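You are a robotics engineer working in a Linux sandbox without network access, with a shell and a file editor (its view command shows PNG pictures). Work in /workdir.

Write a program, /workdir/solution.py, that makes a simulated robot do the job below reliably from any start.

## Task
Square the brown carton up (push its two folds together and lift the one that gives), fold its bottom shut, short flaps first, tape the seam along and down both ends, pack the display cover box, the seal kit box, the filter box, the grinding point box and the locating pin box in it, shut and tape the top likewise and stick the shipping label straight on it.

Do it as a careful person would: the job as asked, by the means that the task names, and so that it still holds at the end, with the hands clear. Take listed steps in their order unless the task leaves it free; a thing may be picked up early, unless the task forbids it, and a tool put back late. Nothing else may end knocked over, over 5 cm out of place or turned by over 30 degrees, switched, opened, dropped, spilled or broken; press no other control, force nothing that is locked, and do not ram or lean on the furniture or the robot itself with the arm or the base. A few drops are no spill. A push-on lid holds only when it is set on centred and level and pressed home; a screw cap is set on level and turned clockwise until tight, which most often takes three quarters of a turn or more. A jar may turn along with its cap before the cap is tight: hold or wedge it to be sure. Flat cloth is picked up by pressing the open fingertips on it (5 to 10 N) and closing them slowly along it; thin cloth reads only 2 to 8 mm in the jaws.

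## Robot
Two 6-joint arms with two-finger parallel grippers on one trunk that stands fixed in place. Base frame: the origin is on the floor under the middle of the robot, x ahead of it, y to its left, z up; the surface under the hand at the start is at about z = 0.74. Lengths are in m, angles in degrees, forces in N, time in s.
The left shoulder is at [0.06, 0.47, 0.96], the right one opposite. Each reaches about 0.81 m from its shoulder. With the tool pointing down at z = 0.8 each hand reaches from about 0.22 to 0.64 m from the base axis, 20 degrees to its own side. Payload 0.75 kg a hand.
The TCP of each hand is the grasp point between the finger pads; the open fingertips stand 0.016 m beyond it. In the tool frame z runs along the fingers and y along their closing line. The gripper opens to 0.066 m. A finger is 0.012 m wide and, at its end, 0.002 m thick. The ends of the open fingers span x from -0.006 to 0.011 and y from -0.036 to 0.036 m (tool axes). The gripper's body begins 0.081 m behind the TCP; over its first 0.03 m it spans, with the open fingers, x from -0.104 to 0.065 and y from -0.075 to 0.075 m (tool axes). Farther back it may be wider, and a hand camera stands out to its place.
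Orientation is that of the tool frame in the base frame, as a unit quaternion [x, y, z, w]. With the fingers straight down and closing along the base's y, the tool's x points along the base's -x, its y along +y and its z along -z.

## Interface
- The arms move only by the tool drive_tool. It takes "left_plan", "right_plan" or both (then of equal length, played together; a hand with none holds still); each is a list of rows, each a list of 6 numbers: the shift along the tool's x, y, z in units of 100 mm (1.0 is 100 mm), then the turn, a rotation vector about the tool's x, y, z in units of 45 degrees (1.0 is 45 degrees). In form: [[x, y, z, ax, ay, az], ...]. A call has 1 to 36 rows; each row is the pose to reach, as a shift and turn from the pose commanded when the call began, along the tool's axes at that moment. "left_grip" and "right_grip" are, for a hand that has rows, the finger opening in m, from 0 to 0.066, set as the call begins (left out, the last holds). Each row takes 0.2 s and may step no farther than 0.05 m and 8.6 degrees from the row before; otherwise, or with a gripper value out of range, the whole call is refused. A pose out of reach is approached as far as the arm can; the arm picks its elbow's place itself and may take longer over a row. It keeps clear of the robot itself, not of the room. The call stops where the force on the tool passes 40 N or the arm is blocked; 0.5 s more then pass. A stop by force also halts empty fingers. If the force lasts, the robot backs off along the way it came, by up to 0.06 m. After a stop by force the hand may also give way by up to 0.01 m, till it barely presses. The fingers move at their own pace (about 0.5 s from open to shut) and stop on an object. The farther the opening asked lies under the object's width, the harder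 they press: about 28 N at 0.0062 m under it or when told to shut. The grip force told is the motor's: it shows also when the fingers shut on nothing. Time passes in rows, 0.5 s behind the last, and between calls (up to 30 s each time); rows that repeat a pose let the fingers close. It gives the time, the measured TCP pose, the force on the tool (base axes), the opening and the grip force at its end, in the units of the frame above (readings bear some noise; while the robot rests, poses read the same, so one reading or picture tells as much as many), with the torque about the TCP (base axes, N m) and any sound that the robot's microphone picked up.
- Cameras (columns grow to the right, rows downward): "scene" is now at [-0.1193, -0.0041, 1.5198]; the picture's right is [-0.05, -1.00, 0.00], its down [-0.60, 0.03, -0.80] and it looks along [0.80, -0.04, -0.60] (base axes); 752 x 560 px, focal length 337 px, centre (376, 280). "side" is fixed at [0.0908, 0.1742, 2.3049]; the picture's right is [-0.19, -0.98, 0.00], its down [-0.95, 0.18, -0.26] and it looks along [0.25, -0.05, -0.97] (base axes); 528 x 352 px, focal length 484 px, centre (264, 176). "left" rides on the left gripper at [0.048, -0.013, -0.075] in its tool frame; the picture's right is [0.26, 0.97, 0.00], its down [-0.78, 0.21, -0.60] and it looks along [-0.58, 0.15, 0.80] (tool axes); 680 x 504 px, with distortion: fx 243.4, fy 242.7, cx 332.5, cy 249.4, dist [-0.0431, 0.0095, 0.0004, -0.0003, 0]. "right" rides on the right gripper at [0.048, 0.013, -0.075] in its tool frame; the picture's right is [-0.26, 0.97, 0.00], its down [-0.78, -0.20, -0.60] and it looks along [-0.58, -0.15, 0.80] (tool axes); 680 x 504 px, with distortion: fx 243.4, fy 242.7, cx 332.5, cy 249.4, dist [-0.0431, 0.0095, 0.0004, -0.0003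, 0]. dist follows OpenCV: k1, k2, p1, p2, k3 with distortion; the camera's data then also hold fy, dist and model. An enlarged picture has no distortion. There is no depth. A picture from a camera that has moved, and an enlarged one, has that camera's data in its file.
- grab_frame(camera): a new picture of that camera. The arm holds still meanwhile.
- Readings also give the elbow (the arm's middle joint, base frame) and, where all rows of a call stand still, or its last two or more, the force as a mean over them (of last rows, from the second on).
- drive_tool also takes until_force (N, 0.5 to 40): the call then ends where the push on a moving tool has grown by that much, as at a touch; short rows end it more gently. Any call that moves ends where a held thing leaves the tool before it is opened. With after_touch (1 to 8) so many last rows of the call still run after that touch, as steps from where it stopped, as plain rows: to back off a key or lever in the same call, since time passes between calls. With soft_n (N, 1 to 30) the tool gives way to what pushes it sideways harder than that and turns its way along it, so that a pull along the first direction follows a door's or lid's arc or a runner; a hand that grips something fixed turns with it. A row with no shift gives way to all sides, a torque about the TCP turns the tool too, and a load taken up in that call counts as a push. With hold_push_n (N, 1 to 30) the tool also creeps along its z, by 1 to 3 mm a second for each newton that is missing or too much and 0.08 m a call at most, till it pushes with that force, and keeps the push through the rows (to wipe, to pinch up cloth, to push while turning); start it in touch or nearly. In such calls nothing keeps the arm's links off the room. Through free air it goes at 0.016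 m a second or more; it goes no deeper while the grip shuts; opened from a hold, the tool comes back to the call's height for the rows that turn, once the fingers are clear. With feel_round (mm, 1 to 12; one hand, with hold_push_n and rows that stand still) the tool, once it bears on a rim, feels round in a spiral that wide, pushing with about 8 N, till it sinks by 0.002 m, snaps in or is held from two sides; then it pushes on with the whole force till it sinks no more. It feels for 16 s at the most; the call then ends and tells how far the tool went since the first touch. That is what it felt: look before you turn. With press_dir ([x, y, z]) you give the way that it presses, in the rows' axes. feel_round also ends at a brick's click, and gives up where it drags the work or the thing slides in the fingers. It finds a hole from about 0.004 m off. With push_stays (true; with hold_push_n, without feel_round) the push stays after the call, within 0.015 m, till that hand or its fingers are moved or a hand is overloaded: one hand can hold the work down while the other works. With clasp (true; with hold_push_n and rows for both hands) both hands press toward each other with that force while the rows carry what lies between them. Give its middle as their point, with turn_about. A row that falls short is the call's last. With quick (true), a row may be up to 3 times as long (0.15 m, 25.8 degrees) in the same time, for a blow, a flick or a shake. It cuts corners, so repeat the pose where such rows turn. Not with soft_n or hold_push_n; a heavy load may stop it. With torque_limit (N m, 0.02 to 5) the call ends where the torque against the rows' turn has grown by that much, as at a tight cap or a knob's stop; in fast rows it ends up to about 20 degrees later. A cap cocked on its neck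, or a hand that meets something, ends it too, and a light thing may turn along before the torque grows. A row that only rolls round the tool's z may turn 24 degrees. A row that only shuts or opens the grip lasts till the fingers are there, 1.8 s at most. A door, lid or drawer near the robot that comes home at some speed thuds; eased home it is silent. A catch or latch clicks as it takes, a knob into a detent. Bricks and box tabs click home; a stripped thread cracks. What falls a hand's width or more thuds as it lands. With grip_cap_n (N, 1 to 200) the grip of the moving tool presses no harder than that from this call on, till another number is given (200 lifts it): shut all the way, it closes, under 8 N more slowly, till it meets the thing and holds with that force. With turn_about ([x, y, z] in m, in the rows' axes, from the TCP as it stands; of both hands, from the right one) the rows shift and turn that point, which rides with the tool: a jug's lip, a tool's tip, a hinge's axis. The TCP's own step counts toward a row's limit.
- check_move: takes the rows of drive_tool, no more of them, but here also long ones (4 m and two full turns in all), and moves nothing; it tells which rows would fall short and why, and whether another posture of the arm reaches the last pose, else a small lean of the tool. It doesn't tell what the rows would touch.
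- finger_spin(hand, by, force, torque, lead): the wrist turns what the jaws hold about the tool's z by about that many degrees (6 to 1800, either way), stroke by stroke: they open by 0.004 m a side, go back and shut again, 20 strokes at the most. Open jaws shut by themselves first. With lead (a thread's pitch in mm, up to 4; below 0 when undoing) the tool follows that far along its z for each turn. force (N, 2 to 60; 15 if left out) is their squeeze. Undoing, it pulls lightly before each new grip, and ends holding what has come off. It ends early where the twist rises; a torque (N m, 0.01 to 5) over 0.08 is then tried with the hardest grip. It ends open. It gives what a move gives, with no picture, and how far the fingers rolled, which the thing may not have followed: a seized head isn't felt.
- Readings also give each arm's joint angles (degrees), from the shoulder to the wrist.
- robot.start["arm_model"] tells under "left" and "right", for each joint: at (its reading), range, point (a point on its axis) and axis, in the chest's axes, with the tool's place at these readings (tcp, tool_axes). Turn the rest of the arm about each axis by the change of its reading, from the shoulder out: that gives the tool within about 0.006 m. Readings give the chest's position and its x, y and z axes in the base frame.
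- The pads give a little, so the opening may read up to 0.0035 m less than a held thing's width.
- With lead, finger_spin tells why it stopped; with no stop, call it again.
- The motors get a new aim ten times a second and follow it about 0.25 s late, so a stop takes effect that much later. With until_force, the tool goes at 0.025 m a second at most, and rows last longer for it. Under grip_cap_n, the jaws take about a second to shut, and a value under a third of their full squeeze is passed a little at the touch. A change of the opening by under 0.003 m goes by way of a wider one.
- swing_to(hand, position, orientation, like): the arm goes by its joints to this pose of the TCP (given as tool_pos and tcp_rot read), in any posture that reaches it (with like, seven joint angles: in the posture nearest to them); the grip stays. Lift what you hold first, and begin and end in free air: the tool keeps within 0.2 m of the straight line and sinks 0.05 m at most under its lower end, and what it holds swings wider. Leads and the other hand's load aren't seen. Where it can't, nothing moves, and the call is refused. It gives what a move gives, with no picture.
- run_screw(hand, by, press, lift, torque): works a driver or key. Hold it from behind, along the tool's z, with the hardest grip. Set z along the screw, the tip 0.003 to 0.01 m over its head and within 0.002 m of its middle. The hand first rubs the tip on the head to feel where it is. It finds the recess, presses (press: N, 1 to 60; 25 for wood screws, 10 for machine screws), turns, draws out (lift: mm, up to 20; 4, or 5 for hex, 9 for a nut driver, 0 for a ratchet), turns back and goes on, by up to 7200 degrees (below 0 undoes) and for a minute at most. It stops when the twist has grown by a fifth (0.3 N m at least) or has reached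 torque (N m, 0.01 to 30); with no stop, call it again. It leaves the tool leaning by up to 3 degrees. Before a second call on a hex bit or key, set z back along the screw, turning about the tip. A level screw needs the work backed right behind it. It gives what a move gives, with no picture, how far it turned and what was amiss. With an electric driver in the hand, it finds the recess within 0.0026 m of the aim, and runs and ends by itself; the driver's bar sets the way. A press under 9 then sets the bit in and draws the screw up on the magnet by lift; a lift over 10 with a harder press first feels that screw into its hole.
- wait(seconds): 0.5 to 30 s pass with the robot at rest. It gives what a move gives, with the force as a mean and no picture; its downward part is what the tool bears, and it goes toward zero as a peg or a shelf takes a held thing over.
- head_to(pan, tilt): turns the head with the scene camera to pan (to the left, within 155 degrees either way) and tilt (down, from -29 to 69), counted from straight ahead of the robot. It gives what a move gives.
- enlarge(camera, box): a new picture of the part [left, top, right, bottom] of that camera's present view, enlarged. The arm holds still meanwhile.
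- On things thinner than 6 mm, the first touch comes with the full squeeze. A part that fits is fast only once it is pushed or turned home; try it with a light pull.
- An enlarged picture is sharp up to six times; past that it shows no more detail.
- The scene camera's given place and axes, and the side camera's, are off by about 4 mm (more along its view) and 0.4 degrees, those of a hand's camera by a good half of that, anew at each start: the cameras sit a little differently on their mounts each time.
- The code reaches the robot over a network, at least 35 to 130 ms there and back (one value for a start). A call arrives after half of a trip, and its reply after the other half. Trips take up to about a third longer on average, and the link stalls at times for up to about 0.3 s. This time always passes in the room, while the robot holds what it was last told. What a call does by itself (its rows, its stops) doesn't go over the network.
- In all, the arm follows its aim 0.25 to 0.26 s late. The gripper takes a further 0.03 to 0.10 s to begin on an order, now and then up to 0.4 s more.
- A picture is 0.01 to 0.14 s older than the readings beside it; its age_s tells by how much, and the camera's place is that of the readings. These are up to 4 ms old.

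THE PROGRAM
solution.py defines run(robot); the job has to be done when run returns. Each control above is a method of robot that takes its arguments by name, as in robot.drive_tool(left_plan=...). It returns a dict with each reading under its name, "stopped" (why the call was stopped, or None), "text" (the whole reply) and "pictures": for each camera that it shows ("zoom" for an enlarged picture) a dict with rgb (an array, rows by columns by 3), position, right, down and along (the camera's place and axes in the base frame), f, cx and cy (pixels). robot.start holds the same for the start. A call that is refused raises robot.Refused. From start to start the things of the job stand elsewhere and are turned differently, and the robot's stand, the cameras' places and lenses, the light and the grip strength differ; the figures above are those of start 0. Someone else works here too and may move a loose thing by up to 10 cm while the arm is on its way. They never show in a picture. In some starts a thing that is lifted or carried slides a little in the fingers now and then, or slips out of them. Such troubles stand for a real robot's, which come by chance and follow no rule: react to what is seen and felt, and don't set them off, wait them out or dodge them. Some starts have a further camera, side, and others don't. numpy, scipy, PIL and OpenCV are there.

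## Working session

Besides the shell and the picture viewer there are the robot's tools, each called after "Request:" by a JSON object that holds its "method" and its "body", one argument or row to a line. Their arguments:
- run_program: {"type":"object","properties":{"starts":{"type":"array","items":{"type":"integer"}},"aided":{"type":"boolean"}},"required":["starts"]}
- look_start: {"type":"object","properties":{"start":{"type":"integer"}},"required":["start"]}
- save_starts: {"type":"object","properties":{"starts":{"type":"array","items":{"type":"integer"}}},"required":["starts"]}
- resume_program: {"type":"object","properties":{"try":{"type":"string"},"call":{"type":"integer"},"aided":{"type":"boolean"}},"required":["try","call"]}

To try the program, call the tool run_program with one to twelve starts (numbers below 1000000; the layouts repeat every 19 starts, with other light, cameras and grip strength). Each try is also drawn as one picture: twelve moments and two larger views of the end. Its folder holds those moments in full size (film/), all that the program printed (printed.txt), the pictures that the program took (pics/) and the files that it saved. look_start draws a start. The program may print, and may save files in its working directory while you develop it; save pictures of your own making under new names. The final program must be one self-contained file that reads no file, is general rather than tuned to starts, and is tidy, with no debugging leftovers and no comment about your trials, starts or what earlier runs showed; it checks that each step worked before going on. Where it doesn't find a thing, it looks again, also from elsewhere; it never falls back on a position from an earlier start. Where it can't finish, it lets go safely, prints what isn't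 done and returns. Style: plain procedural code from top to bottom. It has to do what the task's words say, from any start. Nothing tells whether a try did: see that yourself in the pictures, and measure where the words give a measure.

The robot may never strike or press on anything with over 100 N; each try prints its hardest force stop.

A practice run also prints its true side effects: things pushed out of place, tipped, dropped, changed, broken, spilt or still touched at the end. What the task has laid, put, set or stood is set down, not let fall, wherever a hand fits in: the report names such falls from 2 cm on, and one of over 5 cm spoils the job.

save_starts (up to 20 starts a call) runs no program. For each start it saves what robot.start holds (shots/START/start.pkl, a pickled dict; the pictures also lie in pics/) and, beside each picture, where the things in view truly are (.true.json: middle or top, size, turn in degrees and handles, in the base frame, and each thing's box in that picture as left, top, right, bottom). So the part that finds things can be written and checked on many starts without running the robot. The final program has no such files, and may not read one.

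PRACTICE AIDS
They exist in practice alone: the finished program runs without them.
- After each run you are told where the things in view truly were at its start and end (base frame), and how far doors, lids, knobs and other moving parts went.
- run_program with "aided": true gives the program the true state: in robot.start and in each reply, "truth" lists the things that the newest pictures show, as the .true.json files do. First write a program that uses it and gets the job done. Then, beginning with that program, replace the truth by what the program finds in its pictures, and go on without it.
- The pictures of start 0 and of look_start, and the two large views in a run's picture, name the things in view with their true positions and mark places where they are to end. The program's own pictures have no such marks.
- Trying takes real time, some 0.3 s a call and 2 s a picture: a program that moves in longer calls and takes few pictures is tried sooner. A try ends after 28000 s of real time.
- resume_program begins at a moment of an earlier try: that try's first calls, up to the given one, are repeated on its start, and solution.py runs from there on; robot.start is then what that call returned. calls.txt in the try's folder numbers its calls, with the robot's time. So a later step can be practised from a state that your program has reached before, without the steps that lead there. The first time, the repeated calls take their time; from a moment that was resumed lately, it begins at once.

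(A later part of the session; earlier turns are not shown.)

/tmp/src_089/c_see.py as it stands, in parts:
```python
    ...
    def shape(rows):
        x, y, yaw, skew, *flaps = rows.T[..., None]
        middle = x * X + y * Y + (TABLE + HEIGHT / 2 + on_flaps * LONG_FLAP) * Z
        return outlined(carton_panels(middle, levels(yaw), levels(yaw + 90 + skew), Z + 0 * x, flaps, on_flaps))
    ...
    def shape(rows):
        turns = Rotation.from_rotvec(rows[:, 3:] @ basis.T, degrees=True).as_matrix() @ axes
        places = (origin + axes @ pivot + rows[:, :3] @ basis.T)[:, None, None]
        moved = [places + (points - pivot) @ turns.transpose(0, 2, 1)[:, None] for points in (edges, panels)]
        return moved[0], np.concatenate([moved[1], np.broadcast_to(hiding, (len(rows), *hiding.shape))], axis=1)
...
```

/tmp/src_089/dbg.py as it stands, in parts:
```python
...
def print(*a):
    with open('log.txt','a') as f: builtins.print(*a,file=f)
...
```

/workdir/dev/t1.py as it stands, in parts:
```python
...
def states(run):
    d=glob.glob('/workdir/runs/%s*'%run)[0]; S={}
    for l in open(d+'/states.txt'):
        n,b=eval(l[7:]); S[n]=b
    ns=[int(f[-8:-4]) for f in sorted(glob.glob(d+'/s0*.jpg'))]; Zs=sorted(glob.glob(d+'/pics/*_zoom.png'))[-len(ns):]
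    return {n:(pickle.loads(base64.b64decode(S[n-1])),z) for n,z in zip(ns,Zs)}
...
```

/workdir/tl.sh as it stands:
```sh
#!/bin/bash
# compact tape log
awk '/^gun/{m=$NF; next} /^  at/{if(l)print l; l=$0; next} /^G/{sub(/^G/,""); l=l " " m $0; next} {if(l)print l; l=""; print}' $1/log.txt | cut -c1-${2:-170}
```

```bash
cd /workdir; ./tl.sh runs/089_start55 150 | awk '/MARK shutting the top/{p=1} p' | head -24; ./tl.sh runs/089_start47 150 | awk '/MARK shutting the bottom/{p=1} p' | head -24; ./tl.sh runs/089_start41 150 | tail -22
```

```text
MARK shutting the top 386 t 525.6
 C=([0.374, -0.067, 0.793], 158.0, 90) Ftf=89.4 bbf=89.8 btf=90.3 bw=92.6 ltf=91.5 rbf=89.7 rtf=90.4 rw=87.4
match [-0.004   0.0012  0.      0.      0.      5.1886] 0.452
hub off [0.004 0.122]
STOP 397 drive_tool stopped in row 4 (right hand): the force on the tool passed its limit at 40 N (the readings are from after the stop); the commande
  SHORT 397 ['stopped in row 4 (right hand): the force on the tool passed its limit at 40 N (the readings are from after the stop); the commanded pose
MARK gun 398 t 543.9
 0.38 h -158 -11 47 r82 y-1 n-5 | -153 -14 53 r86 y-0 n-5 | tw-2 dr47 0.44 s -155 -13 48 r83 y1 n-5 | -153 -14 53 r86 y1 n-5 | tw-1 dr47
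  at -145 -27 -> -147 -6  0.38 h -147 -3 -7 r85 y-1 n-3 | -145 -3 -3 r88 y-1 n-3 | tw-1 dr47
  at -126 -27 -> -111 -26 rip 0.39 h -129 -4 -29 r82 y-1 n-2 | -128 -4 -25 r85 y-2 n-2 | tw-5 dr47
  at -126 -27 -> -121 -25  0.39 h -127 1 -27 r85 y-1 n-2 | -126 -2 -22 r88 y-0 n-2 | tw-7 dr47
  at -126 -34 -> -123 -34  0.4 h -125 2 -34 r87 y-0 n-2 | -123 4 -29 r90 y-3 n-1 | tw-8 dr47
  at -126 -40 -> -124 -40 rip 0.4 h -124 3 -40 r87 y0 n-1 | -122 1 -36 r90 y3 n-1 | tw-8 dr46
  at -126 -27 -> -121 -27 rip
  at -126 -5 -> -120 -1 rip 0.39 h -121 -1 -2 r88 y1 n-2 | -119 -2 3 r90 y0 n-2 | tw-8 dr46
  at -126 -2 -> -124 5  0.4 h -117 -3 5 r87 y1 n-3 | -115 -7 10 r90 y2 n-3 | tw-6 dr47
  at -126 13 -> -124 20  0.39 h -114 -9 20 r88 y2 n-4 | -110 -8 26 r91 y0 n-4 | tw-2 dr49
match [  0.3853   0.0041 -24.2223   3.4685  89.9975  89.9411  89.407   89.2599] 0.223
  at -95 16 -> -117 25  0.4 h -115 6 24 r83 y1 n-2 | -111 3 29 r87 y4 n-2 | tw-2 dr49 0.42 s -114 7 25 r84 y1 n-2 | -111 3 29 r87 y4 n-2 | tw-2 dr49
  at -90 12 -> -110 13  0.39 h -110 9 13 r79 y1 n-1 | -108 8 17 r82 y-0 n-1 | tw-2 dr49
  at -70 12 -> -98 13  0.37 h -110 10 14 r69 y2 n-2 | -108 7 16 r72 y4 n-2 | tw-4 dr49
  at -45 12 -> -71 10  0.39 h -76 24 12 r71 y-2 n2 | -74 22 14 r74 y-2 n3 | tw-8 dr47
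  at -76 12 -> -85 24 
   431 heard: snap
MARK shutting the bottom 144 t 202.9
 C=([0.349, -0.104, 0.866], -24.0, 90) Fbf=90.3 bbf=90.3 btf=-2.6 bw=92.0 lbf=90.2 ltf=-0.0 lw=88.0 rbf=90.3
match [-0.0022  0.0013  0.      0.      0.      4.976 ] 0.475
hub off [0.004 0.12 ]
STOP 155 drive_tool stopped in row 1 (right hand): the held thing left the tool; the commanded pose is now the measured one
  SHORT 155 ['stopped in row 1 (right hand): the held thing left the tool; the commanded pose is now the measured one']
match [-0.0021  0.0021  0.      0.      0.      6.9947] 0.419
hub off [0.002 0.121]
MARK gun 168 t 239.1
 0.39 h -123 -30 26 r94 y10 n-6 | -119 -23 33 r96 y7 n-6 | tw-2 dr50 0.45 s -125 -29 26 r94 y10 n-6 | -118 -23 32 r96 y6 n-6 | tw-3 dr50
  at -145 -27 -> -146 -27  0.41 h -145 0 -29 r87 y0 n-2 | -138 0 -21 r89 y2 n-2 | tw-3 dr50
  at -126 -27 -> -106 -27 rip 0.36 h -123 -4 -29 r83 y-0 n-1 | -120 -10 -23 r84 y4 n-3 | tw-7 dr48
  at -126 -27 -> -107 -28  0.4 h -113 -6 -30 r87 y-1 n-2 | -107 -1 -23 r89 y-5 n-2 | tw-8 dr49
  at -126 -34 -> -108 -32  0.4 h -108 -6 -33 r88 y-0 n-2 | -102 -4 -26 r90 y-0 n-2 | tw-8 dr48
  at -126 -40 -> -105 -40  0.4 h -106 -7 -39 r89 y-0 n-2 | -100 -3 -32 r91 y-2 n-2 | tw-8 dr48
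  at -126 -46 -> -104 -47 rip 0.4 h -104 -6 -47 r89 y-1 n-2 | -98 -5 -40 r91 y-0 n-2 | tw-8 dr49
  at -126 -27 -> -101 -27 rip
  at -126 -5 -> -99 -4  0.4 h -99 -5 -4 r90 y-0 n-2 | -92 -2 4 r92 y-2 n-2 | tw-8 dr48
  at -126 -2 -> -114 -1  0.4 h -94 -4 1 r92 y2 n-3 | -87 -2 10 r95 y1 n-3 | tw-3 dr49
  at -126 13 -> -112 14  0.41 h -111 -2 14 r87 y-1 n-2 | -104 -2 22 r89 y1 n-2 | tw-3 dr49
match [  0.36    -0.0237 -24.0693   0.8989  90.053   90.1625  89.813   89.1329] 0.219
  at -95 16 -> -107 18  0.4 h -114 2 17 r82 y1 n-2 | -107 2 23 r84 y1 n-3 | tw-4 dr49 0.45 s -116 3 18 r81 y1 n-3 | -107 2 23 r84 y1 n-3 | tw-4 dr50
  at -90 12 -> -104 4  0.4 h -111 8 4 r78 y1 n-1 | -101 7 8 r81 y2 n-1 | tw-6 dr49
  at -70 12 -> -97 4  0.41 h -107 15 5 r71 y-2 n1 | -96 15 8 r74 y-2 n1 | tw-10 dr48
  at 126 -6 -> 116 -3 rip 0.34 h 127 10 -14 r33 y4 n-2 | 136 11 -21 r35 y3 n-2 | tw12 dr14
  at 126 -27 -> 123 -22  0.35 h 125 0 -27 r30 y-1 n-2 | 135 4 -34 r33 y-1 n-1 | tw13 dr13
  at 126 -27 -> 122 -24  0.34 h 125 -0 -28 r31 y-2 n-1 | 135 4 -35 r34 y-2 n-0 | tw14 dr13
  at 126 -34 -> 123 -30  0.33 h 125 -2 -32 r30 y-2 n-1 | 135 2 -40 r33 y-2 n-1 | tw15 dr13
  at 126 -40 -> 125 -37 rip 0.33 h 125 -2 -36 r29 y-2 n-1 | 136 2 -45 r33 y-2 n-1 | tw15 dr13
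  at 126 -46 -> 124 -42  0.33 h 125 -1 -42 r30 y-2 n-1 | 135 2 -49 r33 y-2 n-1 | tw15 dr13
  at 126 -52 -> 125 -49 snap, rip 0.34 h 125 -1 -49 r29 y-2 n-1 | 136 3 -57 r33 y-2 n-1 | tw15 dr13
near wall -0.052 True
  at 126 -52 -> 125 -49 
  at 126 -52 -> 124 -48 
   469 heard: snap
  at 126 -52 -> 127 -48 snap
  at 160 -52 -> 161 -50 
  at 170 50 -> 171 53 
match [  0.3852   0.0103 -22.7561   2.7866  90.0013  90.0367  89.7436  90.0825] 0.303
tape shows [0.13 0.14 0.14 0.15 0.18 0.18 0.21 0.21 0.22 0.24 0.26 0.3  0.31]
TAPED True
MARK taped 474 t 633.4
  SHORT 475 ["right hand out of reach, approached as far as the arm can: row 3 (row 3: the arm can't take that pose from this posture; short by 0.029 
  SHORT 476 ["right hand out of reach, approached as far as the arm can: row 1 (row 1: the arm can't take that pose from this posture; short by 0.018 
   477 heard: thud, thud
Stopped: the tape gun is not to be seen. Not done: taping the top, labelling.
```

```bash
cd /workdir; cat > /tmp/st2.py <<'E'
import sys,pickle,base64,numpy as np
from scipy.spatial.transform import Rotation as R
np.set_printoptions(precision=3,suppress=True,linewidth=200)
run=sys.argv[1]; want=set(map(int,sys.argv[2:]))
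seen=set()
for l in open(f'/workdir/runs/{run}/states.txt'):
    n,b=eval(l[7:])
    if n in want and n not in seen:
        seen.add(n); s=pickle.loads(base64.b64decode(b)); r=s['readings']; h='right'
        M=R.from_quat(r[h+'_tcp_rot']).as_matrix()
        print(n,np.array(r[h+'_tool_pos']),'z',M[:,2],'y',M[:,1],'q',np.delete(r[h+'_joint angles'],2).round(),'F',np.array(r[h+'_force']),r[h+'_grip_width'])
E
python3 /tmp/st2.py 089_start41 $(seq 466 478); echo; python3 /tmp/st2.py 089_start55 $(seq 393 400); echo; grep -n "MARK taped\|MARK gun" runs/089_start48/log.txt;  python3 /tmp/st2.py 089_start48 $(seq 221 230); for s in 41 43 44 47 48 50 51 52 53 54 55 56; do python3 - <<E
import pickle,base64,numpy as np
for l in open('/workdir/runs/089_start$s/states.txt'):
    n,b=eval(l[7:])
    if n>120:
        s=pickle.loads(base64.b64decode(b)); p,u=s["gun's place"]; print($s,p.round(3),round(np.degrees(np.arctan2(u[1],u[0]))), s['carton'][0].round(3)); break
E
done
```

```text
466 [0.108 0.124 0.927] z [ 0.437  0.891 -0.125] y [-0.236 -0.02  -0.972] q [  95.   34.  104. -136.   49.   74.] F [-7.2  0.   0.4] 0.0275
467 [0.128 0.117 0.947] z [ 0.425  0.894 -0.142] y [-0.362  0.024 -0.932] q [  92.   30.  106. -139.   45.   82.] F [-6.2  9.2 -8.4] 0.0275
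468 [0.146 0.11  0.962] z [ 0.409  0.899 -0.155] y [-0.464  0.059 -0.884] q [  89.   26.  108. -142.   41.   90.] F [-5.7  9.7 -8.6] 0.0275
469 [0.163 0.103 0.974] z [ 0.385  0.908 -0.166] y [-0.562  0.087 -0.823] q [  86.   23.  110. -148.   37.  100.] F [-6.2  9.5 -6.7] 0.0275
470 [0.133 0.115 0.974] z [ 0.389  0.906 -0.17 ] y [-0.568  0.091 -0.818] q [  91.   25.  107. -140.   38.   95.] F [ 0.8 -5.7 -2.2] 0.0258
471 [0.151 0.107 1.088] z [ 0.375  0.91  -0.178] y [-0.667  0.132 -0.733] q [  88.   12.  101. -121.   23.   78.] F [ 0.1  1.7 -8.5] 0.0231
472 [ 0.158 -0.113  1.086] z [ 0.376  0.91  -0.176] y [-0.664  0.132 -0.736] q [  82.  -29.  145. -135.   21.   91.] F [-1.5  5.3 -4.2] 0.0218
473 [ 0.158 -0.113  1.086] z [ 0.376  0.91  -0.176] y [-0.664  0.132 -0.736] q [  82.  -29.  145. -135.   21.   91.] F [-1.5  5.3 -4.2] 0.0218
474 [ 0.158 -0.113  1.086] z [ 0.376  0.91  -0.176] y [-0.664  0.132 -0.736] q [  82.  -29.  145. -135.   21.   91.] F [-1.5  5.3 -4.2] 0.0218
475 [ 0.217 -0.135  1.079] z [ 0.425  0.834 -0.353] y [-0.74   0.095 -0.666] q [ 67. -30. 140. -71.   4.  27.] F [-2.1 -5.  -4.9] 0.0218
476 [ 0.22  -0.136  1.076] z [ 0.424  0.828 -0.367] y [-0.742  0.085 -0.665] q [ 66. -30. 140. -55.   4.  10.] F [-2.4 -5.  -5. ] 0.0214
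477 [ 0.22  -0.134  1.08 ] z [ 0.422  0.831 -0.363] y [-0.738  0.082 -0.67 ] q [ 66. -30. 139. -50.   4.   6.] F [-0.8 -2.4 -1.7] 0.0554
478 [ 0.227 -0.137  1.231] z [ 0.449  0.821 -0.352] y [-0.729  0.109 -0.675] q [ 65. -32. 111.  -7.  32. -39.] F [-1.9 -2.5 -3.5] 0.0554

393 [ 0.59  -0.359  0.761] z [ 0.016  0.034 -0.999] y [ 0.012 -0.999 -0.034] q [  11.   52.   66.    2.   61. -171.] F [0.3 0.9 0.9] 0.0552
394 [ 0.591 -0.359  0.763] z [ 0.014  0.034 -0.999] y [ 0.    -0.999 -0.034] q [  11.   52.   66.    2.   62. -170.] F [-2.  -0.9 -2.1] 0.0552
395 [ 0.594 -0.359  0.766] z [ 0.022  0.036 -0.999] y [ 0.    -0.999 -0.036] q [  11.   51.   65.    2.   62. -170.] F [ 7.9  1.4 -0.2] 0.0218
396 [ 0.643 -0.357  0.908] z [ 0.029  0.04  -0.999] y [ 0.027 -0.999 -0.04 ] q [  10.   62.   17.    2.   99. -171.] F [-7.  -0.6 -1.3] 0.0221
397 [ 0.621 -0.36   0.906] z [-0.072  0.021 -0.997] y [ 0.021 -1.    -0.023] q [  10.   59.   23.    2.  102. -171.] F [ 6.   1.5 -3.5] 0.0218
398 [ 0.624 -0.362  0.926] z [ 0.052  0.139 -0.989] y [-0.987  0.16  -0.029] q [  8.  47.  43.   7.  86. -73.] F [17.6  2.6 -2.8] 0.0218
399 [ 0.561 -0.052  1.091] z [ 0.326  0.699 -0.637] y [-0.926  0.371 -0.067] q [ 32.  35.  46.  30.  57. -44.] F [-12.2  -7.2  -8.5] 0.0218
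400 [ 0.561 -0.052  1.091] z [ 0.326  0.699 -0.637] y [-0.926  0.371 -0.067] q [ 32.  35.  46.  30.  57. -44.] F [-12.2  -7.2  -8.5] 0.0218

67:MARK gun 152 t 218.3
174:MARK taped 226 t 302.3
268:MARK gun 397 t 573.2
383:MARK taped 476 t 660.1
221 [0.208 0.064 1.064] z [ 0.569  0.77  -0.288] y [-0.572  0.119 -0.811] q [ 85.  10. 105. -99.  30.  52.] F [-4.  10.9 -3.3] 0.027
222 [0.175 0.082 1.062] z [ 0.561  0.772 -0.298] y [-0.587  0.117 -0.801] q [ 90.  12. 101. -94.  34.  49.] F [ 1.7 -6.7 -3.6] 0.0224
223 [0.187 0.075 1.157] z [ 0.52   0.794 -0.315] y [-0.685  0.167 -0.709] q [ 87.   6.  91. -65.  31.  23.] F [ 0.3  1.2 -8.2] 0.0224
224 [ 0.187 -0.145  1.157] z [ 0.518  0.798 -0.307] y [-0.685  0.172 -0.708] q [ 82. -37. 130. -57.  28.  14.] F [-1.8  4.7 -3.4] 0.0224
225 [ 0.187 -0.145  1.157] z [ 0.518  0.798 -0.307] y [-0.685  0.172 -0.708] q [ 82. -37. 130. -57.  28.  14.] F [-1.8  4.7 -3.4] 0.0224
226 [ 0.187 -0.145  1.157] z [ 0.518  0.798 -0.307] y [-0.685  0.172 -0.708] q [ 82. -37. 130. -57.  28.  14.] F [-1.8  4.7 -3.4] 0.0224
227 [ 0.47  -0.356  0.905] z [-0.01  -0.001 -1.   ] y [ 0.14  -0.99  -0.001] q [  16.   19.   95.    0.   67. -172.] F [ 0.8  0.8 -1.8] 0.022
228 [ 0.412 -0.369  0.763] z [-0.016 -0.001 -1.   ] y [ 0.128 -0.992 -0.001] q [  16.   27.  116.    0.   38. -172.] F [ 0.6 -0.8  2.1] 0.022
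229 [ 0.412 -0.368  0.762] z [-0.016 -0.003 -1.   ] y [ 0.132 -0.991  0.001] q [  16.   27.  116.    0.   38. -172.] F [ 0.3 -0.7  2.5] 0.0547
230 [ 0.412 -0.366  0.912] z [-0.018 -0.003 -1.   ] y [ 0.128 -0.992  0.001] q [  16.    8.  108.    0.   64. -171.] F [ 0.1  0.1 -3.9] 0.0547
41 [ 0.522 -0.264  0.   ] -9 [0.381 0.    0.   ]
43 [ 0.441 -0.294  0.   ] -6 [ 0.378 -0.02   0.   ]
44 [ 0.411 -0.307  0.   ] 12 [ 0.38  -0.001  0.   ]
47 [ 0.304 -0.307  0.   ] 11 [ 0.375 -0.001  0.   ]
48 [ 0.371 -0.373  0.   ] 12 [0.383 0.001 0.   ]
50 [ 0.408 -0.309  0.   ] 11 [ 0.381 -0.002  0.   ]
51 [ 0.408 -0.307  0.   ] 12 [0.384 0.    0.   ]
52 [ 0.4   -0.316  0.   ] 10 [ 0.388 -0.024  0.   ]
53 [ 0.413 -0.301  0.   ] -16 [ 0.384 -0.001  0.   ]
54 [ 0.391 -0.319  0.   ] 1 [ 0.38 -0.    0.  ]
55 [ 0.53  -0.373  0.   ] 19 [ 0.386 -0.     0.   ]
56 [ 0.536 -0.317  0.   ] 23 [ 0.38 -0.    0.  ]
```

```bash
cd /workdir; for s in 43 50 56 54 52; do grep -A2 "tape shows" runs/089_start$s/log.txt | grep -E "tape shows|MARK taped" | paste - - | cut -c1-160; done; cat dev/z.py
```

```text
tape shows [0.01 0.01 0.05 0.09 0.13 0.16 0.17 0.2  0.22 0.25 0.26 0.37 0.35]	MARK taped 248 t 318.6
tape shows [-0.01  0.    0.03  0.06  0.1   0.13  0.15  0.18  0.2   0.24  0.25  0.36  0.33]	MARK taped 342 t 430.5
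tape shows [-0.03 -0.03  0.    0.04  0.07  0.11  0.14  0.15  0.18  0.22  0.24  0.37  0.34]	MARK taped 435 t 542.3
tape shows [-0.02 -0.04 -0.03 -0.    0.03  0.06  0.11  0.12  0.17  0.2   0.22  0.36  0.32]	MARK taped 527 t 655.2
tape shows [0.02 0.05 0.1  0.16 0.17 0.2  0.22 0.23 0.25 0.26 0.28 0.33 0.32]	MARK taped 234 t 291.5
tape shows [0.01 0.04 0.1  0.15 0.18 0.2  0.22 0.23 0.24 0.26 0.27 0.32 0.32]	MARK taped 322 t 396.6
tape shows [0.01 0.04 0.08 0.14 0.17 0.2  0.21 0.23 0.24 0.26 0.27 0.33 0.32]	MARK taped 417 t 506.3
tape shows [0.   0.03 0.07 0.13 0.17 0.19 0.21 0.23 0.24 0.26 0.27 0.34 0.31]	MARK taped 511 t 617.0
tape shows [0.08 0.07 0.09 0.11 0.13 0.16 0.17 0.18 0.21 0.23 0.25 0.33 0.32]	MARK taped 234 t 298.0
tape shows [0.09 0.08 0.1  0.1  0.15 0.15 0.17 0.18 0.2  0.24 0.25 0.29 0.28]	MARK taped 467 t 627.5
tape shows [0.16 0.17 0.2  0.21 0.22 0.24 0.25 0.26 0.26 0.27 0.29 0.35 0.35]	MARK taped 225 t 277.9
tape shows [0.16 0.17 0.2  0.2  0.24 0.23 0.24 0.25 0.26 0.27 0.29 0.34 0.35]	MARK taped 456 t 594.4
tape shows [0.18 0.18 0.2  0.21 0.22 0.24 0.26 0.27 0.29 0.3  0.3  0.33 0.33]	MARK taped 250 t 344.1
tape shows [0.18 0.18 0.19 0.19 0.21 0.22 0.25 0.25 0.27 0.29 0.31 0.32 0.32]	MARK taped 476 t 678.8
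# z.py run cols scale n1 n2 ... : the enlarged pictures of those calls (or the next ones)
import sys; exec(open('/workdir/dev/t1.py').read())
d='/workdir/runs/'+sys.argv[1]
en=[int(l.split()[0]) for l in open(d+'/calls.txt') if l.split()[-1]=='enlarge']
Zs=dict(zip(en,sorted(glob.glob(d+'/pics/*_zoom.png'),key=lambda f:int(f.split('/')[-1].split('_')[0]))))
ims=[]
for a in sys.argv[4:]:
    n=min(k for k in en if k>=int(a)); f=d+'/s%04d.jpg'%n
    import os
    im=cv2.imread(f)[:,:,::-1].copy() if os.path.exists(f) else np.array(Image.open(Zs[n]).convert('RGB'))
    cv2.putText(im,str(n),(5,30),0,1,(255,255,255),2); ims.append(im)
mont(ims,int(sys.argv[2]),float(sys.argv[3]))
```

```bash
cd /workdir; python3 - <<'E'
import cv2,numpy as np
ims=[cv2.imread(f'runs/089_start{s}/s{n:04d}.jpg') for s,n in((43,248),(43,527),(50,234),(56,467))]
ims=[cv2.resize(i,(640,int(640*i.shape[0]/i.shape[1]))) for i in ims]
cv2.imwrite('/tmp/a.png',np.vstack([np.hstack(ims[:2]),np.hstack(ims[2:])]))
E
```

```text
(no output)
```

View /tmp/a.png

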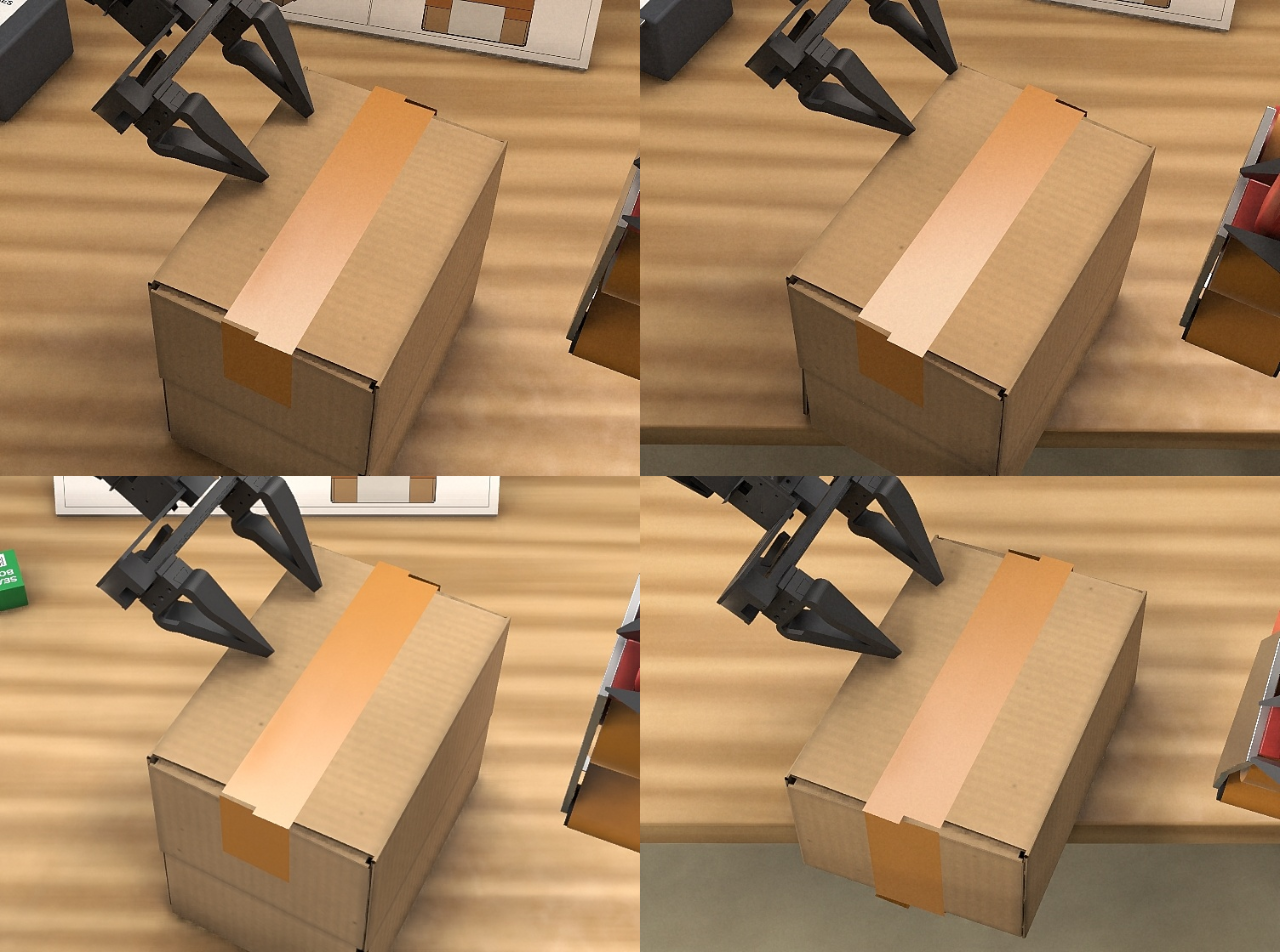

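```bash
cd /workdir; cat src/d_square.py src/g_pack.py src/h_label.py
```

```text
# ---------------------------------------------------------------- squaring up

FORK = 0.03                             # the right hand's opening round the fold that gives
HINGE_HEIGHT = 0.0087                   # of that fold in the flat carton


def at_folds(middle, along, erected, stance, force=0.0, gap=0.0, rise=0.0):
    """The left fingertips at the fold that stays down and the right hand's outer one at the fold that rises."""
    away, wall = np.cross(Z, along), cos(erected) * along + sin(erected) * Z
    aside, leans = stance
    middle = middle + aside * away + TABLE * Z
    low = middle - (LENGTH / 2 + gap) * along + np.interp(erected, (17, 36, 60), (0.001, 0.004, 0.006)) * Z
    corner = middle + (LENGTH / 2 - CARD) * along + (CARD + rise) * Z + (0.15 + gap) * wall
    push = force * (unit(low - corner) if erected < 85 else -wall)
    left, right = (rot(along, lean * np.interp(erected, (45, 82), (1, 0))) @ rot(away, np.interp(erected, (20, 82), tilts)) @ frame(-Z, -along)
                   for lean, tilts in zip(leans, ((-29, -35), (20, 30))))
    return {"left": tip_at(low, left, -push - np.interp(erected, (17, 26), (2, 0)) * Z * (force > 0)),
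            "right": tip_at(corner + FORK / 2 * right[:, 1], right, push)}


def choose_stance(middle, along):
    """Where along the folds to push and how to lean each hand, so that both keep clear of other things."""
    def cost(hand, aside, lean):
        target = at_folds(middle, along, 2, (aside, (lean, lean)), gap=0.012)[hand]
        room = clearance(target, hull(FORK * (hand == "right")), blocks)
        return (abs(lean) / 10 + 50 * abs(aside) + 1000 * max(0.02 - room, 0) + max(28 - inverse(hand, target)[4], 0) / 2
                + 200 * max(wrist_reach(hand, target) - REACH, 0))

    blocks, stances = obstacles(), []
    for aside in (0, -0.015, 0.015, -0.03, 0.03):
        best = [min((cost(hand, aside, lean), lean) for lean in range(-30, 31, 5)) for hand in HANDS]
        stances.append((best[0][0] + best[1][0], (aside, (best[0][1], best[1][1]))))
    note('stance', min(stances))
    return min(stances)[1]


def crack_open(middle, along, stance, rise):
    """Push the flat carton's folds together and lift the right one. It gives only if pushed right at its hinges.

    Returns 0 if it gave, else by how much higher to try next."""
    def span():
        return np.linalg.norm(fingertip("left") - fingertip("right"))

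    apart = at_folds(middle, along, 2, stance, gap=0.011)
    come_down(raised(apart, 0.012), 0.1, right_grip=FORK)
    move(left=shifted(apart["left"], -0.002 * Z), right=shifted(apart["right"], -(HINGE_HEIGHT + 0.002) * Z), step=0.004)
    rise += fingertip("right")[2] - (tip_of(apart["right"])[2] - HINGE_HEIGHT) - 0.0013; rep('table'); note('rise', rise)
    move(left=shifted(measured("left"), 0.002 * Z), right=at_folds(middle, along, 2, stance, gap=0.007, rise=rise)["right"], step=0.006)
    for _ in range(5):
        settle(*HANDS, tolerance=0.0005)
        if abs(measured("right")[0][2] - wanted("right")[0][2]) < 0.0008:
            break
    rep('hinge')
    middle = middle + 0.007 * along
    move(left=[shifted(wanted("left"), 0.018 * along), shifted(wanted("left"), 0.022 * along, 4 * along)], step=0.005); rep('touch')
    move_both([at_folds(middle, along, 2, stance, 8, rise=rise)], step=0.005)
    flat = span(); rep('pinch')
    for angle, force in ((12, 8), (14, 13), (17, 18), (26, 16), (36, 12)):
        move_both([at_folds(middle, along, angle, stance, force)], step=0.012); note(angle, round(1000 * (flat - span())))
        if flat - span() > 0.03:
            break
    closed = flat - span()
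    if 0.01 < closed < 0.03:
        return 0
    move_both([at_folds(middle, along, 6, stance, 5 * (closed < 0.03)), raised(apart, 0.006), raised(apart, 0.1)], step=0.015)
    return -0.0018 if closed > 0.03 and angle < 20 else 0.0011


def erect(middle, along, stance, start):
    """Raise the right fold from the angle start and bend the carton past square, so that it springs back to square."""
    end = work_place(-0.005)

    def at(angle, force):
        share = np.interp(angle, (start, 82), (0, 1))
        return at_folds(middle + share * (end - middle), unit(along + share ** 2 * (-Y - along)), angle, stance, force)

    move_both([at(angle, force) for angle, force in ((45, 8), (55, 7), (65, 6), (75, 6), (82, 6)) if angle > start], step=0.015); rep(82)
    move(right=at(85, 6)["right"], step=0.015)
    move(left=[shifted(wanted("left"), vec(0, 0.02, 0.03)), shifted(wanted("left"), vec(0, 0.1, 0.2))])
    move(right=[at(angle, 6)["right"] for angle in (95, 105, 115, 125, 133)], step=0.015); see(133)
    wait(12)
    move(right=[at(angle, force)["right"] for angle, force in ((120, 4), (105, 3), (88, 2))], step=0.02); see(88)
    shift("right", 0.08 * (Z - Y))
    state["carton"] = end - 0.03 * Y, -Y


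def see_to_square():
    """Find the lying carton, and erect it anew while it leans."""
    for _ in range(4):
        middle, along, erected = search("carton", lambda: find_lying_carton(*state["carton"])); cart()
        state["carton"] = middle, along
        if erected > 86:
            return
        start, stance = min(erected, 80), (0, (0, 0))
        come_down(at_folds(middle, along, start, stance, gap=0.02), 0.1, right_grip=FORK)
        move_both([at_folds(middle, along, start, stance, force) for force in (0, 6)], step=0.01)
        erect(middle, along, stance, start)
    raise Trouble("the carton does not stay square")


def square_up():
    rise = 0.0
    for _ in range(8):
        middle, along = search("carton", find_flat_carton)
        stance = choose_stance(middle, along)
        higher = crack_open(middle, along, stance, rise)
        if not higher:
            break
        rise += higher
        park()
    else:
        raise Trouble("the carton does not open")
    erect(middle + 0.007 * along, along, stance, 36)
    see_to_square()


# ---------------------------------------------------------------- packing

FLOOR = TABLE + 2 * CARD + 0.001
TRAVEL = TABLE + HEIGHT + SHORT_FLAP + 0.05
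GRIP_DEPTH = 0.013                      # fingertips under a box's top


def open_carton_blocks(centre, along):
    across = np.cross(Z, along)
    blocks = []
    for side in (-1, 1):
        blocks += [block(centre + side * along * (LENGTH / 2 - CARD + 0.05), along, 0.1, WIDTH, TABLE + HEIGHT + SHORT_FLAP),
                   block(centre + side * across * (WIDTH / 2 - CARD + 0.04), along, LENGTH, 0.08, TABLE + HEIGHT),
                   block(centre + side * across * (WIDTH / 2 + 0.055), along, LENGTH, 0.04, TABLE + HEIGHT + 0.02)]
    return blocks


def grasps(name, place, along, blocks):
    """Ways to take a box that lies at place: cost, pitch, gripped width, pose and wrist twist."""
    _, (length, width, height), hand = BOXES[name][:3]
    found = []
    for line, size in ((np.cross(Z, along), width), (along, length)):
        if size > max(width, 0.055):
            continue
        points = hull(min(size + 0.02, 0.066))
        for side in (-1, 1):
            for pitch in range(-50, 51, 5):
                axes = frame(-Z, side * line) @ rot(Y, pitch)
                target = tip_at(place + (TABLE + height - GRIP_DEPTH) * Z + 0.008 * axes[:, 2] * vec(1, 1, 0), axes)
                if feasible(hand, target) and feasible(hand, shifted(target, 0.06 * Z)):
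                    room = clearance(target, points, blocks)
                    cost = abs(pitch) * 0.15 + (size - width) * 1000 + 2500 * max(0.012 - room, 0)
                    found.append((cost, pitch, size, target, inverse(hand, target)[5]))
    return found


def placings(name, centre, along, blocks):
    """Ways to hold a box over its place in the carton: cost, pitch, roll, pose and wrist twist."""
    _, (length, width, height), hand, (ahead, aside), stacked = BOXES[name]
    across = np.cross(Z, along)
    rest = centre + ahead * along + aside * across + (FLOOR + stacked * 0.024) * Z
    points, found = hull(width + 0.008), []
    for line in (along, -along) + ((across, -across) if length < 0.1 else ()):
        for pitch in range(-40, 41, 5):
            for roll in range(-20, 21, 5):
                axes = frame(-Z, line) @ rot(X, roll) @ rot(Y, pitch)
                target = tip_at(rest + (height - GRIP_DEPTH + width / 2 * abs(sin(roll))) * Z, axes)
                if wrist_reach(hand, target) < REACH:
                    room = clearance(target, points, blocks)
                    if room > -0.005 and feasible(hand, target):
                        found.append((2500 * max(0.012 - room, 0), pitch, roll, target, inverse(hand, target)[5]))
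    return found


def plan_transfer(name, place, lying, others, centre, along, inside):
    """The best pair of a grasp and a hold over the box's place in the carton."""
    takes, puts = grasps(name, place, lying, others), placings(name, centre, along, inside)
    pairs = [(take[0] + put[0] + 0.05 * (put[2] ** 2 + (take[1] - put[1]) ** 2) + 0.02 * abs(take[4] - put[4]), take, put)
             for take in takes for put in puts]
    return min(pairs, key=lambda pair: pair[0], default=None)


def over(hand, target, height):
    return within_reach(hand, shifted(target, (height - target[0][2]) * Z))


def draw_nearer(name, blocks):
    """Slide a box that is hard to grasp to a freer place, with the shut fingertips pressing on its top."""
    (place, _), (_, size, hand) = state["things"][name], BOXES[name][:3]
    top, outline = place + (TABLE + size[2]) * Z, np.linalg.norm(size[:2]) / 2 * levels(np.arange(0, 360, 45)[:, None])

    def room(point):
        return clearance(pose(point + (TABLE + 0.02) * Z, np.eye(3)), outline, blocks)

    def merit(way):
        far = np.linalg.norm((place + way - mirror(hand) @ SHOULDER)[:2])
        return min(room(place + way), 0.04) + 3 * min(room(place + way / 2), 0.005) - 0.7 * max(abs(far - 0.42) - 0.11, 0)

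    def finger(point, line, push=NO_PUSH):
        return within_reach(hand, tip_at(point, frame(-Z, level(line)), push))

    way = max((length * level(turn) for length in (0.06, 0.09, 0.12, 0.15) for turn in range(0, 360, 10)), key=merit)
    line = max(range(0, 180, 15), key=lambda turn: min(clearance(finger(top + share * way, turn), hull(0), blocks) for share in (0, 0.5, 1)))
    line = heading(easy_line(hand, place, level(line))); note('draw', name, way, line)
    start = top + 0.005 * unit(way)
    swing(hand, finger(start + 0.12 * Z, line))
    move(**{hand: finger(start + 0.01 * Z, line), hand + "_grip": 0})
    settle(hand)
    move(**{hand: [finger(start + share * way, line, -5 * Z) for share in (0, 0, 0.5, 1)]}, step=0.012); rep('drawn', hand)
    move(**{hand: [finger(start + way + up * Z, line) for up in (0.01, 0.12)]})


def box_under_hand(name):
    """The place and heading of a box as the camera of the hand above it shows them, or None."""
    paint, size, hand = BOXES[name][:3]
    picture = hand_view(hand, (0.2, 0, 0.8, 0.6))
    place, along = state["things"][name]
    found, merit = fit(picture, edge_field(picture, arm_pixels(picture)), block_shape(size, TABLE), (*place[:2], heading(along)),
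                       (0.018, 0.018, 12), blurs=(12, 6, 2.5), rows=100, rounds=14)
    note('under hand', found - (*place[:2], heading(along)), round(merit, 2)); sketch(picture, block_shape(size, TABLE), found)
    return (vec(*found[:2], 0), level(found[2])) if merit > 0.25 else None


def take_box(name, inside, nudge):
    """Grip a box and raise it. Returns its gripped width and the hand's pose for setting it down; None if it is not held."""
    hand = BOXES[name][2]
    (place, along), others = state["things"][name], obstacles(but=name) + inside
    plan = plan_transfer(name, place, along, others, *state["carton"], inside)
    if plan is None or plan[1][0] > 15:
        draw_nearer(name, others)
        return None
    cost, (_, pitch, size, take, _), (_, put_pitch, roll, put, _) = plan; note(name, 'cost %.0f' % cost, pitch, put_pitch, roll, size)
    swing(hand, over(hand, take, TABLE + 0.15))
    move(**{hand: within_reach(hand, shifted(take, 0.07 * Z)), hand + "_grip": min(size + 0.022, 0.066)})
    seen = box_under_hand(name)
    if seen is None:
        return None
    take = turned(take, place, rot(Z, heading(seen[1]) - heading(along)), seen[0] - place + nudge * np.cross(Z, along))
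    move(**{hand: shifted(take, 0.03 * Z)})
    settle(hand)
    move(**{hand: take}, step=0.008)
    if measured(hand)[0][2] > take[0][2] + 0.007:
        move(**{hand: shifted(measured(hand), 0.08 * Z)}); note('LANDED ON BOX')
        return None
    grip(hand, 0); rep('grip', hand)
    move(**{hand: [shifted(take, 0.04 * Z), over(hand, take, TRAVEL)]}); rep('up', hand)
    return (size, put) if abs(opening(hand) - size) < 0.006 else None


def set_box_down(name, size, put):
    """Carry the held box into the carton. Returns whether it was still held when it got there."""
    _, _, hand, (ahead, _), _ = BOXES[name]
    middle = shifted(put, -0.01 * np.sign(ahead) * state["carton"][1])
    lift = 0.032 if ahead else 0.01
    swing(hand, over(hand, middle, TRAVEL + 0.01))
    if abs(opening(hand) - size) > 0.006:
        return False
    move(**{hand: [over(hand, middle, TABLE + HEIGHT), shifted(middle, lift * Z), shifted(put, lift * Z)]}, step=0.02)
    settle(hand)
    move(**{hand: shifted(put, -0.002 * Z)}, step=0.008); rep('put', hand)
    grip(hand, min(size + 0.008, 0.066))
    move(**{hand: [shifted(put, 0.03 * Z), shifted(middle, 0.045 * Z), over(hand, middle, TRAVEL)]}, step=0.025)
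    return True


def pack_boxes():
    centre, along = state["carton"]
    across, inside = np.cross(Z, along), open_carton_blocks(centre, along)
    for name, (_, (length, width, height), hand, (ahead, aside), stacked) in BOXES.items():
        for nudge in (0, 0, 0.003, -0.003, 0, 0.005, -0.005):
            state["things"][name] = search(name, lambda: find_box(name))
            held = take_box(name, inside, nudge)
            packed = held and set_box_down(name, *held)
            park(hand)
            if packed:
                break
        else:
            raise Trouble(f"the {name} cannot be packed")
        del state["things"][name]; glook2(); mark(name)
        inside.append(block(centre + ahead * along + aside * across, across, length, width, FLOOR + height + stacked * 0.024))


# ---------------------------------------------------------------- the label

LABEL_PITCH, LABEL_BITE = 24, 0.012
LABEL_ASIDE = 0.034                     # of its middle from the seam
WRIST_UP = vec(0, 0, 0, 0, -40, 90)     # the posture with the hand bent up from the forearm


def at_label(middle, along):
    """The left fingertips, one above the other, at the near end of a label that lies at middle."""
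    return tip_at(middle - (LABEL[0] / 2 - LABEL_BITE) * along, aim(heading(along), LABEL_PITCH, -90))


def take_label(bite):
    """Pinch the end that stands out from the feeder and peel the label off."""
    place, along = search("label", find_label)
    hold = at_label(place + bite * along + (FEEDER_TOP + 0.003) * Z, along)
    swing("left", shifted(hold, 0.06 * (Z - along)), WRIST_UP)
    move(left=shifted(hold, -0.035 * along), left_grip=0.028)
    settle("left")
    move(left=hold, step=0.012)
    grip("left", 0); lk('shut', hold)
    move(left=[shifted(hold, up * Z - back * along) for up, back in ((0.015, 0), (0.04, 0.005), (0.08, 0.02), (0.13, 0.05))], step=0.015)


def holds_label():
    ahead = fingertip("left") + 0.025 * measured("left")[1][:, 2]
    white = painted(look_at(ahead, 0.04), "white").mean(); note('white', white)
    return white > 0.08


def pressing(point, along, force=0.0):
    """The right hand's fingertips on either side of a point."""
    return within_reach("right", tip_at(point, rot(along, 15) @ frame(-Z, easy_line("right", point, along)), -force * Z))


def lay_label(middle, along):
    """Lower the hanging label, hold its far part down with the right hand and slip the left fingers out from under it."""
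    end, far = at_label(middle + 0.011 * Z, along), middle + 0.03 * along
    move(left=[shifted(end, up * Z + ahead * along) for up, ahead in ((0.047, 0.013), (0.03, 0.005), (0.01, 0), (0, 0))], step=0.01)
    swing("right", pressing(far + 0.1 * Z - 0.05 * np.cross(Z, along), along))
    move(right=pressing(far + 0.012 * Z, along), right_grip=0.03)
    move(right=[pressing(far + 0.002 * Z, along), pressing(far, along, 6)], step=0.006); lk2('held')
    grip("left", 0.008)
    move(left=shifted(end, -0.03 * along), step=0.008)
    shift("left", 0.07 * Z)
    park("left")


def press_label(middle, along):
    path = []
    for ahead in (0.03, 0.01, -0.01, -0.03):
        for aside in (0, -0.025, 0.025):
            point = middle + ahead * along + aside * np.cross(Z, along)
            path += [pressing(point + 0.012 * Z, along)] + [pressing(point, along, force) for force in (3, 7, 7, 0)] + [pressing(point + 0.012 * Z, along)]
    move(right=pressing(fingertip("right") + 0.012 * Z, along), right_grip=0.036)
    move(right=path + [pressing(middle + 0.1 * Z, along)], step=0.015)


def stick_label():
    centre, along = state["carton"]
    middle = centre + LABEL_ASIDE * np.cross(Z, along) + (top_height() + 0.001) * Z
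    for bite in (0, 0.004, -0.003, 0.007):
        take_label(bite)
        swing("left", at_label(middle + 0.1 * Z + 0.015 * along, along), WRIST_UP)
        settle("left")
        if holds_label():
            break
        park("left")
    else:
        raise Trouble("the label cannot be taken")
    lay_label(middle, along); lk2('laid')
    press_label(middle, along)
    park(); lk2('pressed')
    place, lying = search("label", lambda: find_block("white", LABEL, top_height(), overview()))
    note('LABEL', place - middle, heading(lying) - heading(along))
    if np.linalg.norm((place - middle)[:2]) > 0.03 or abs(wrap(heading(lying) - heading(along), 180)) > 6:
        raise Trouble("the label is not straight in its place")
```

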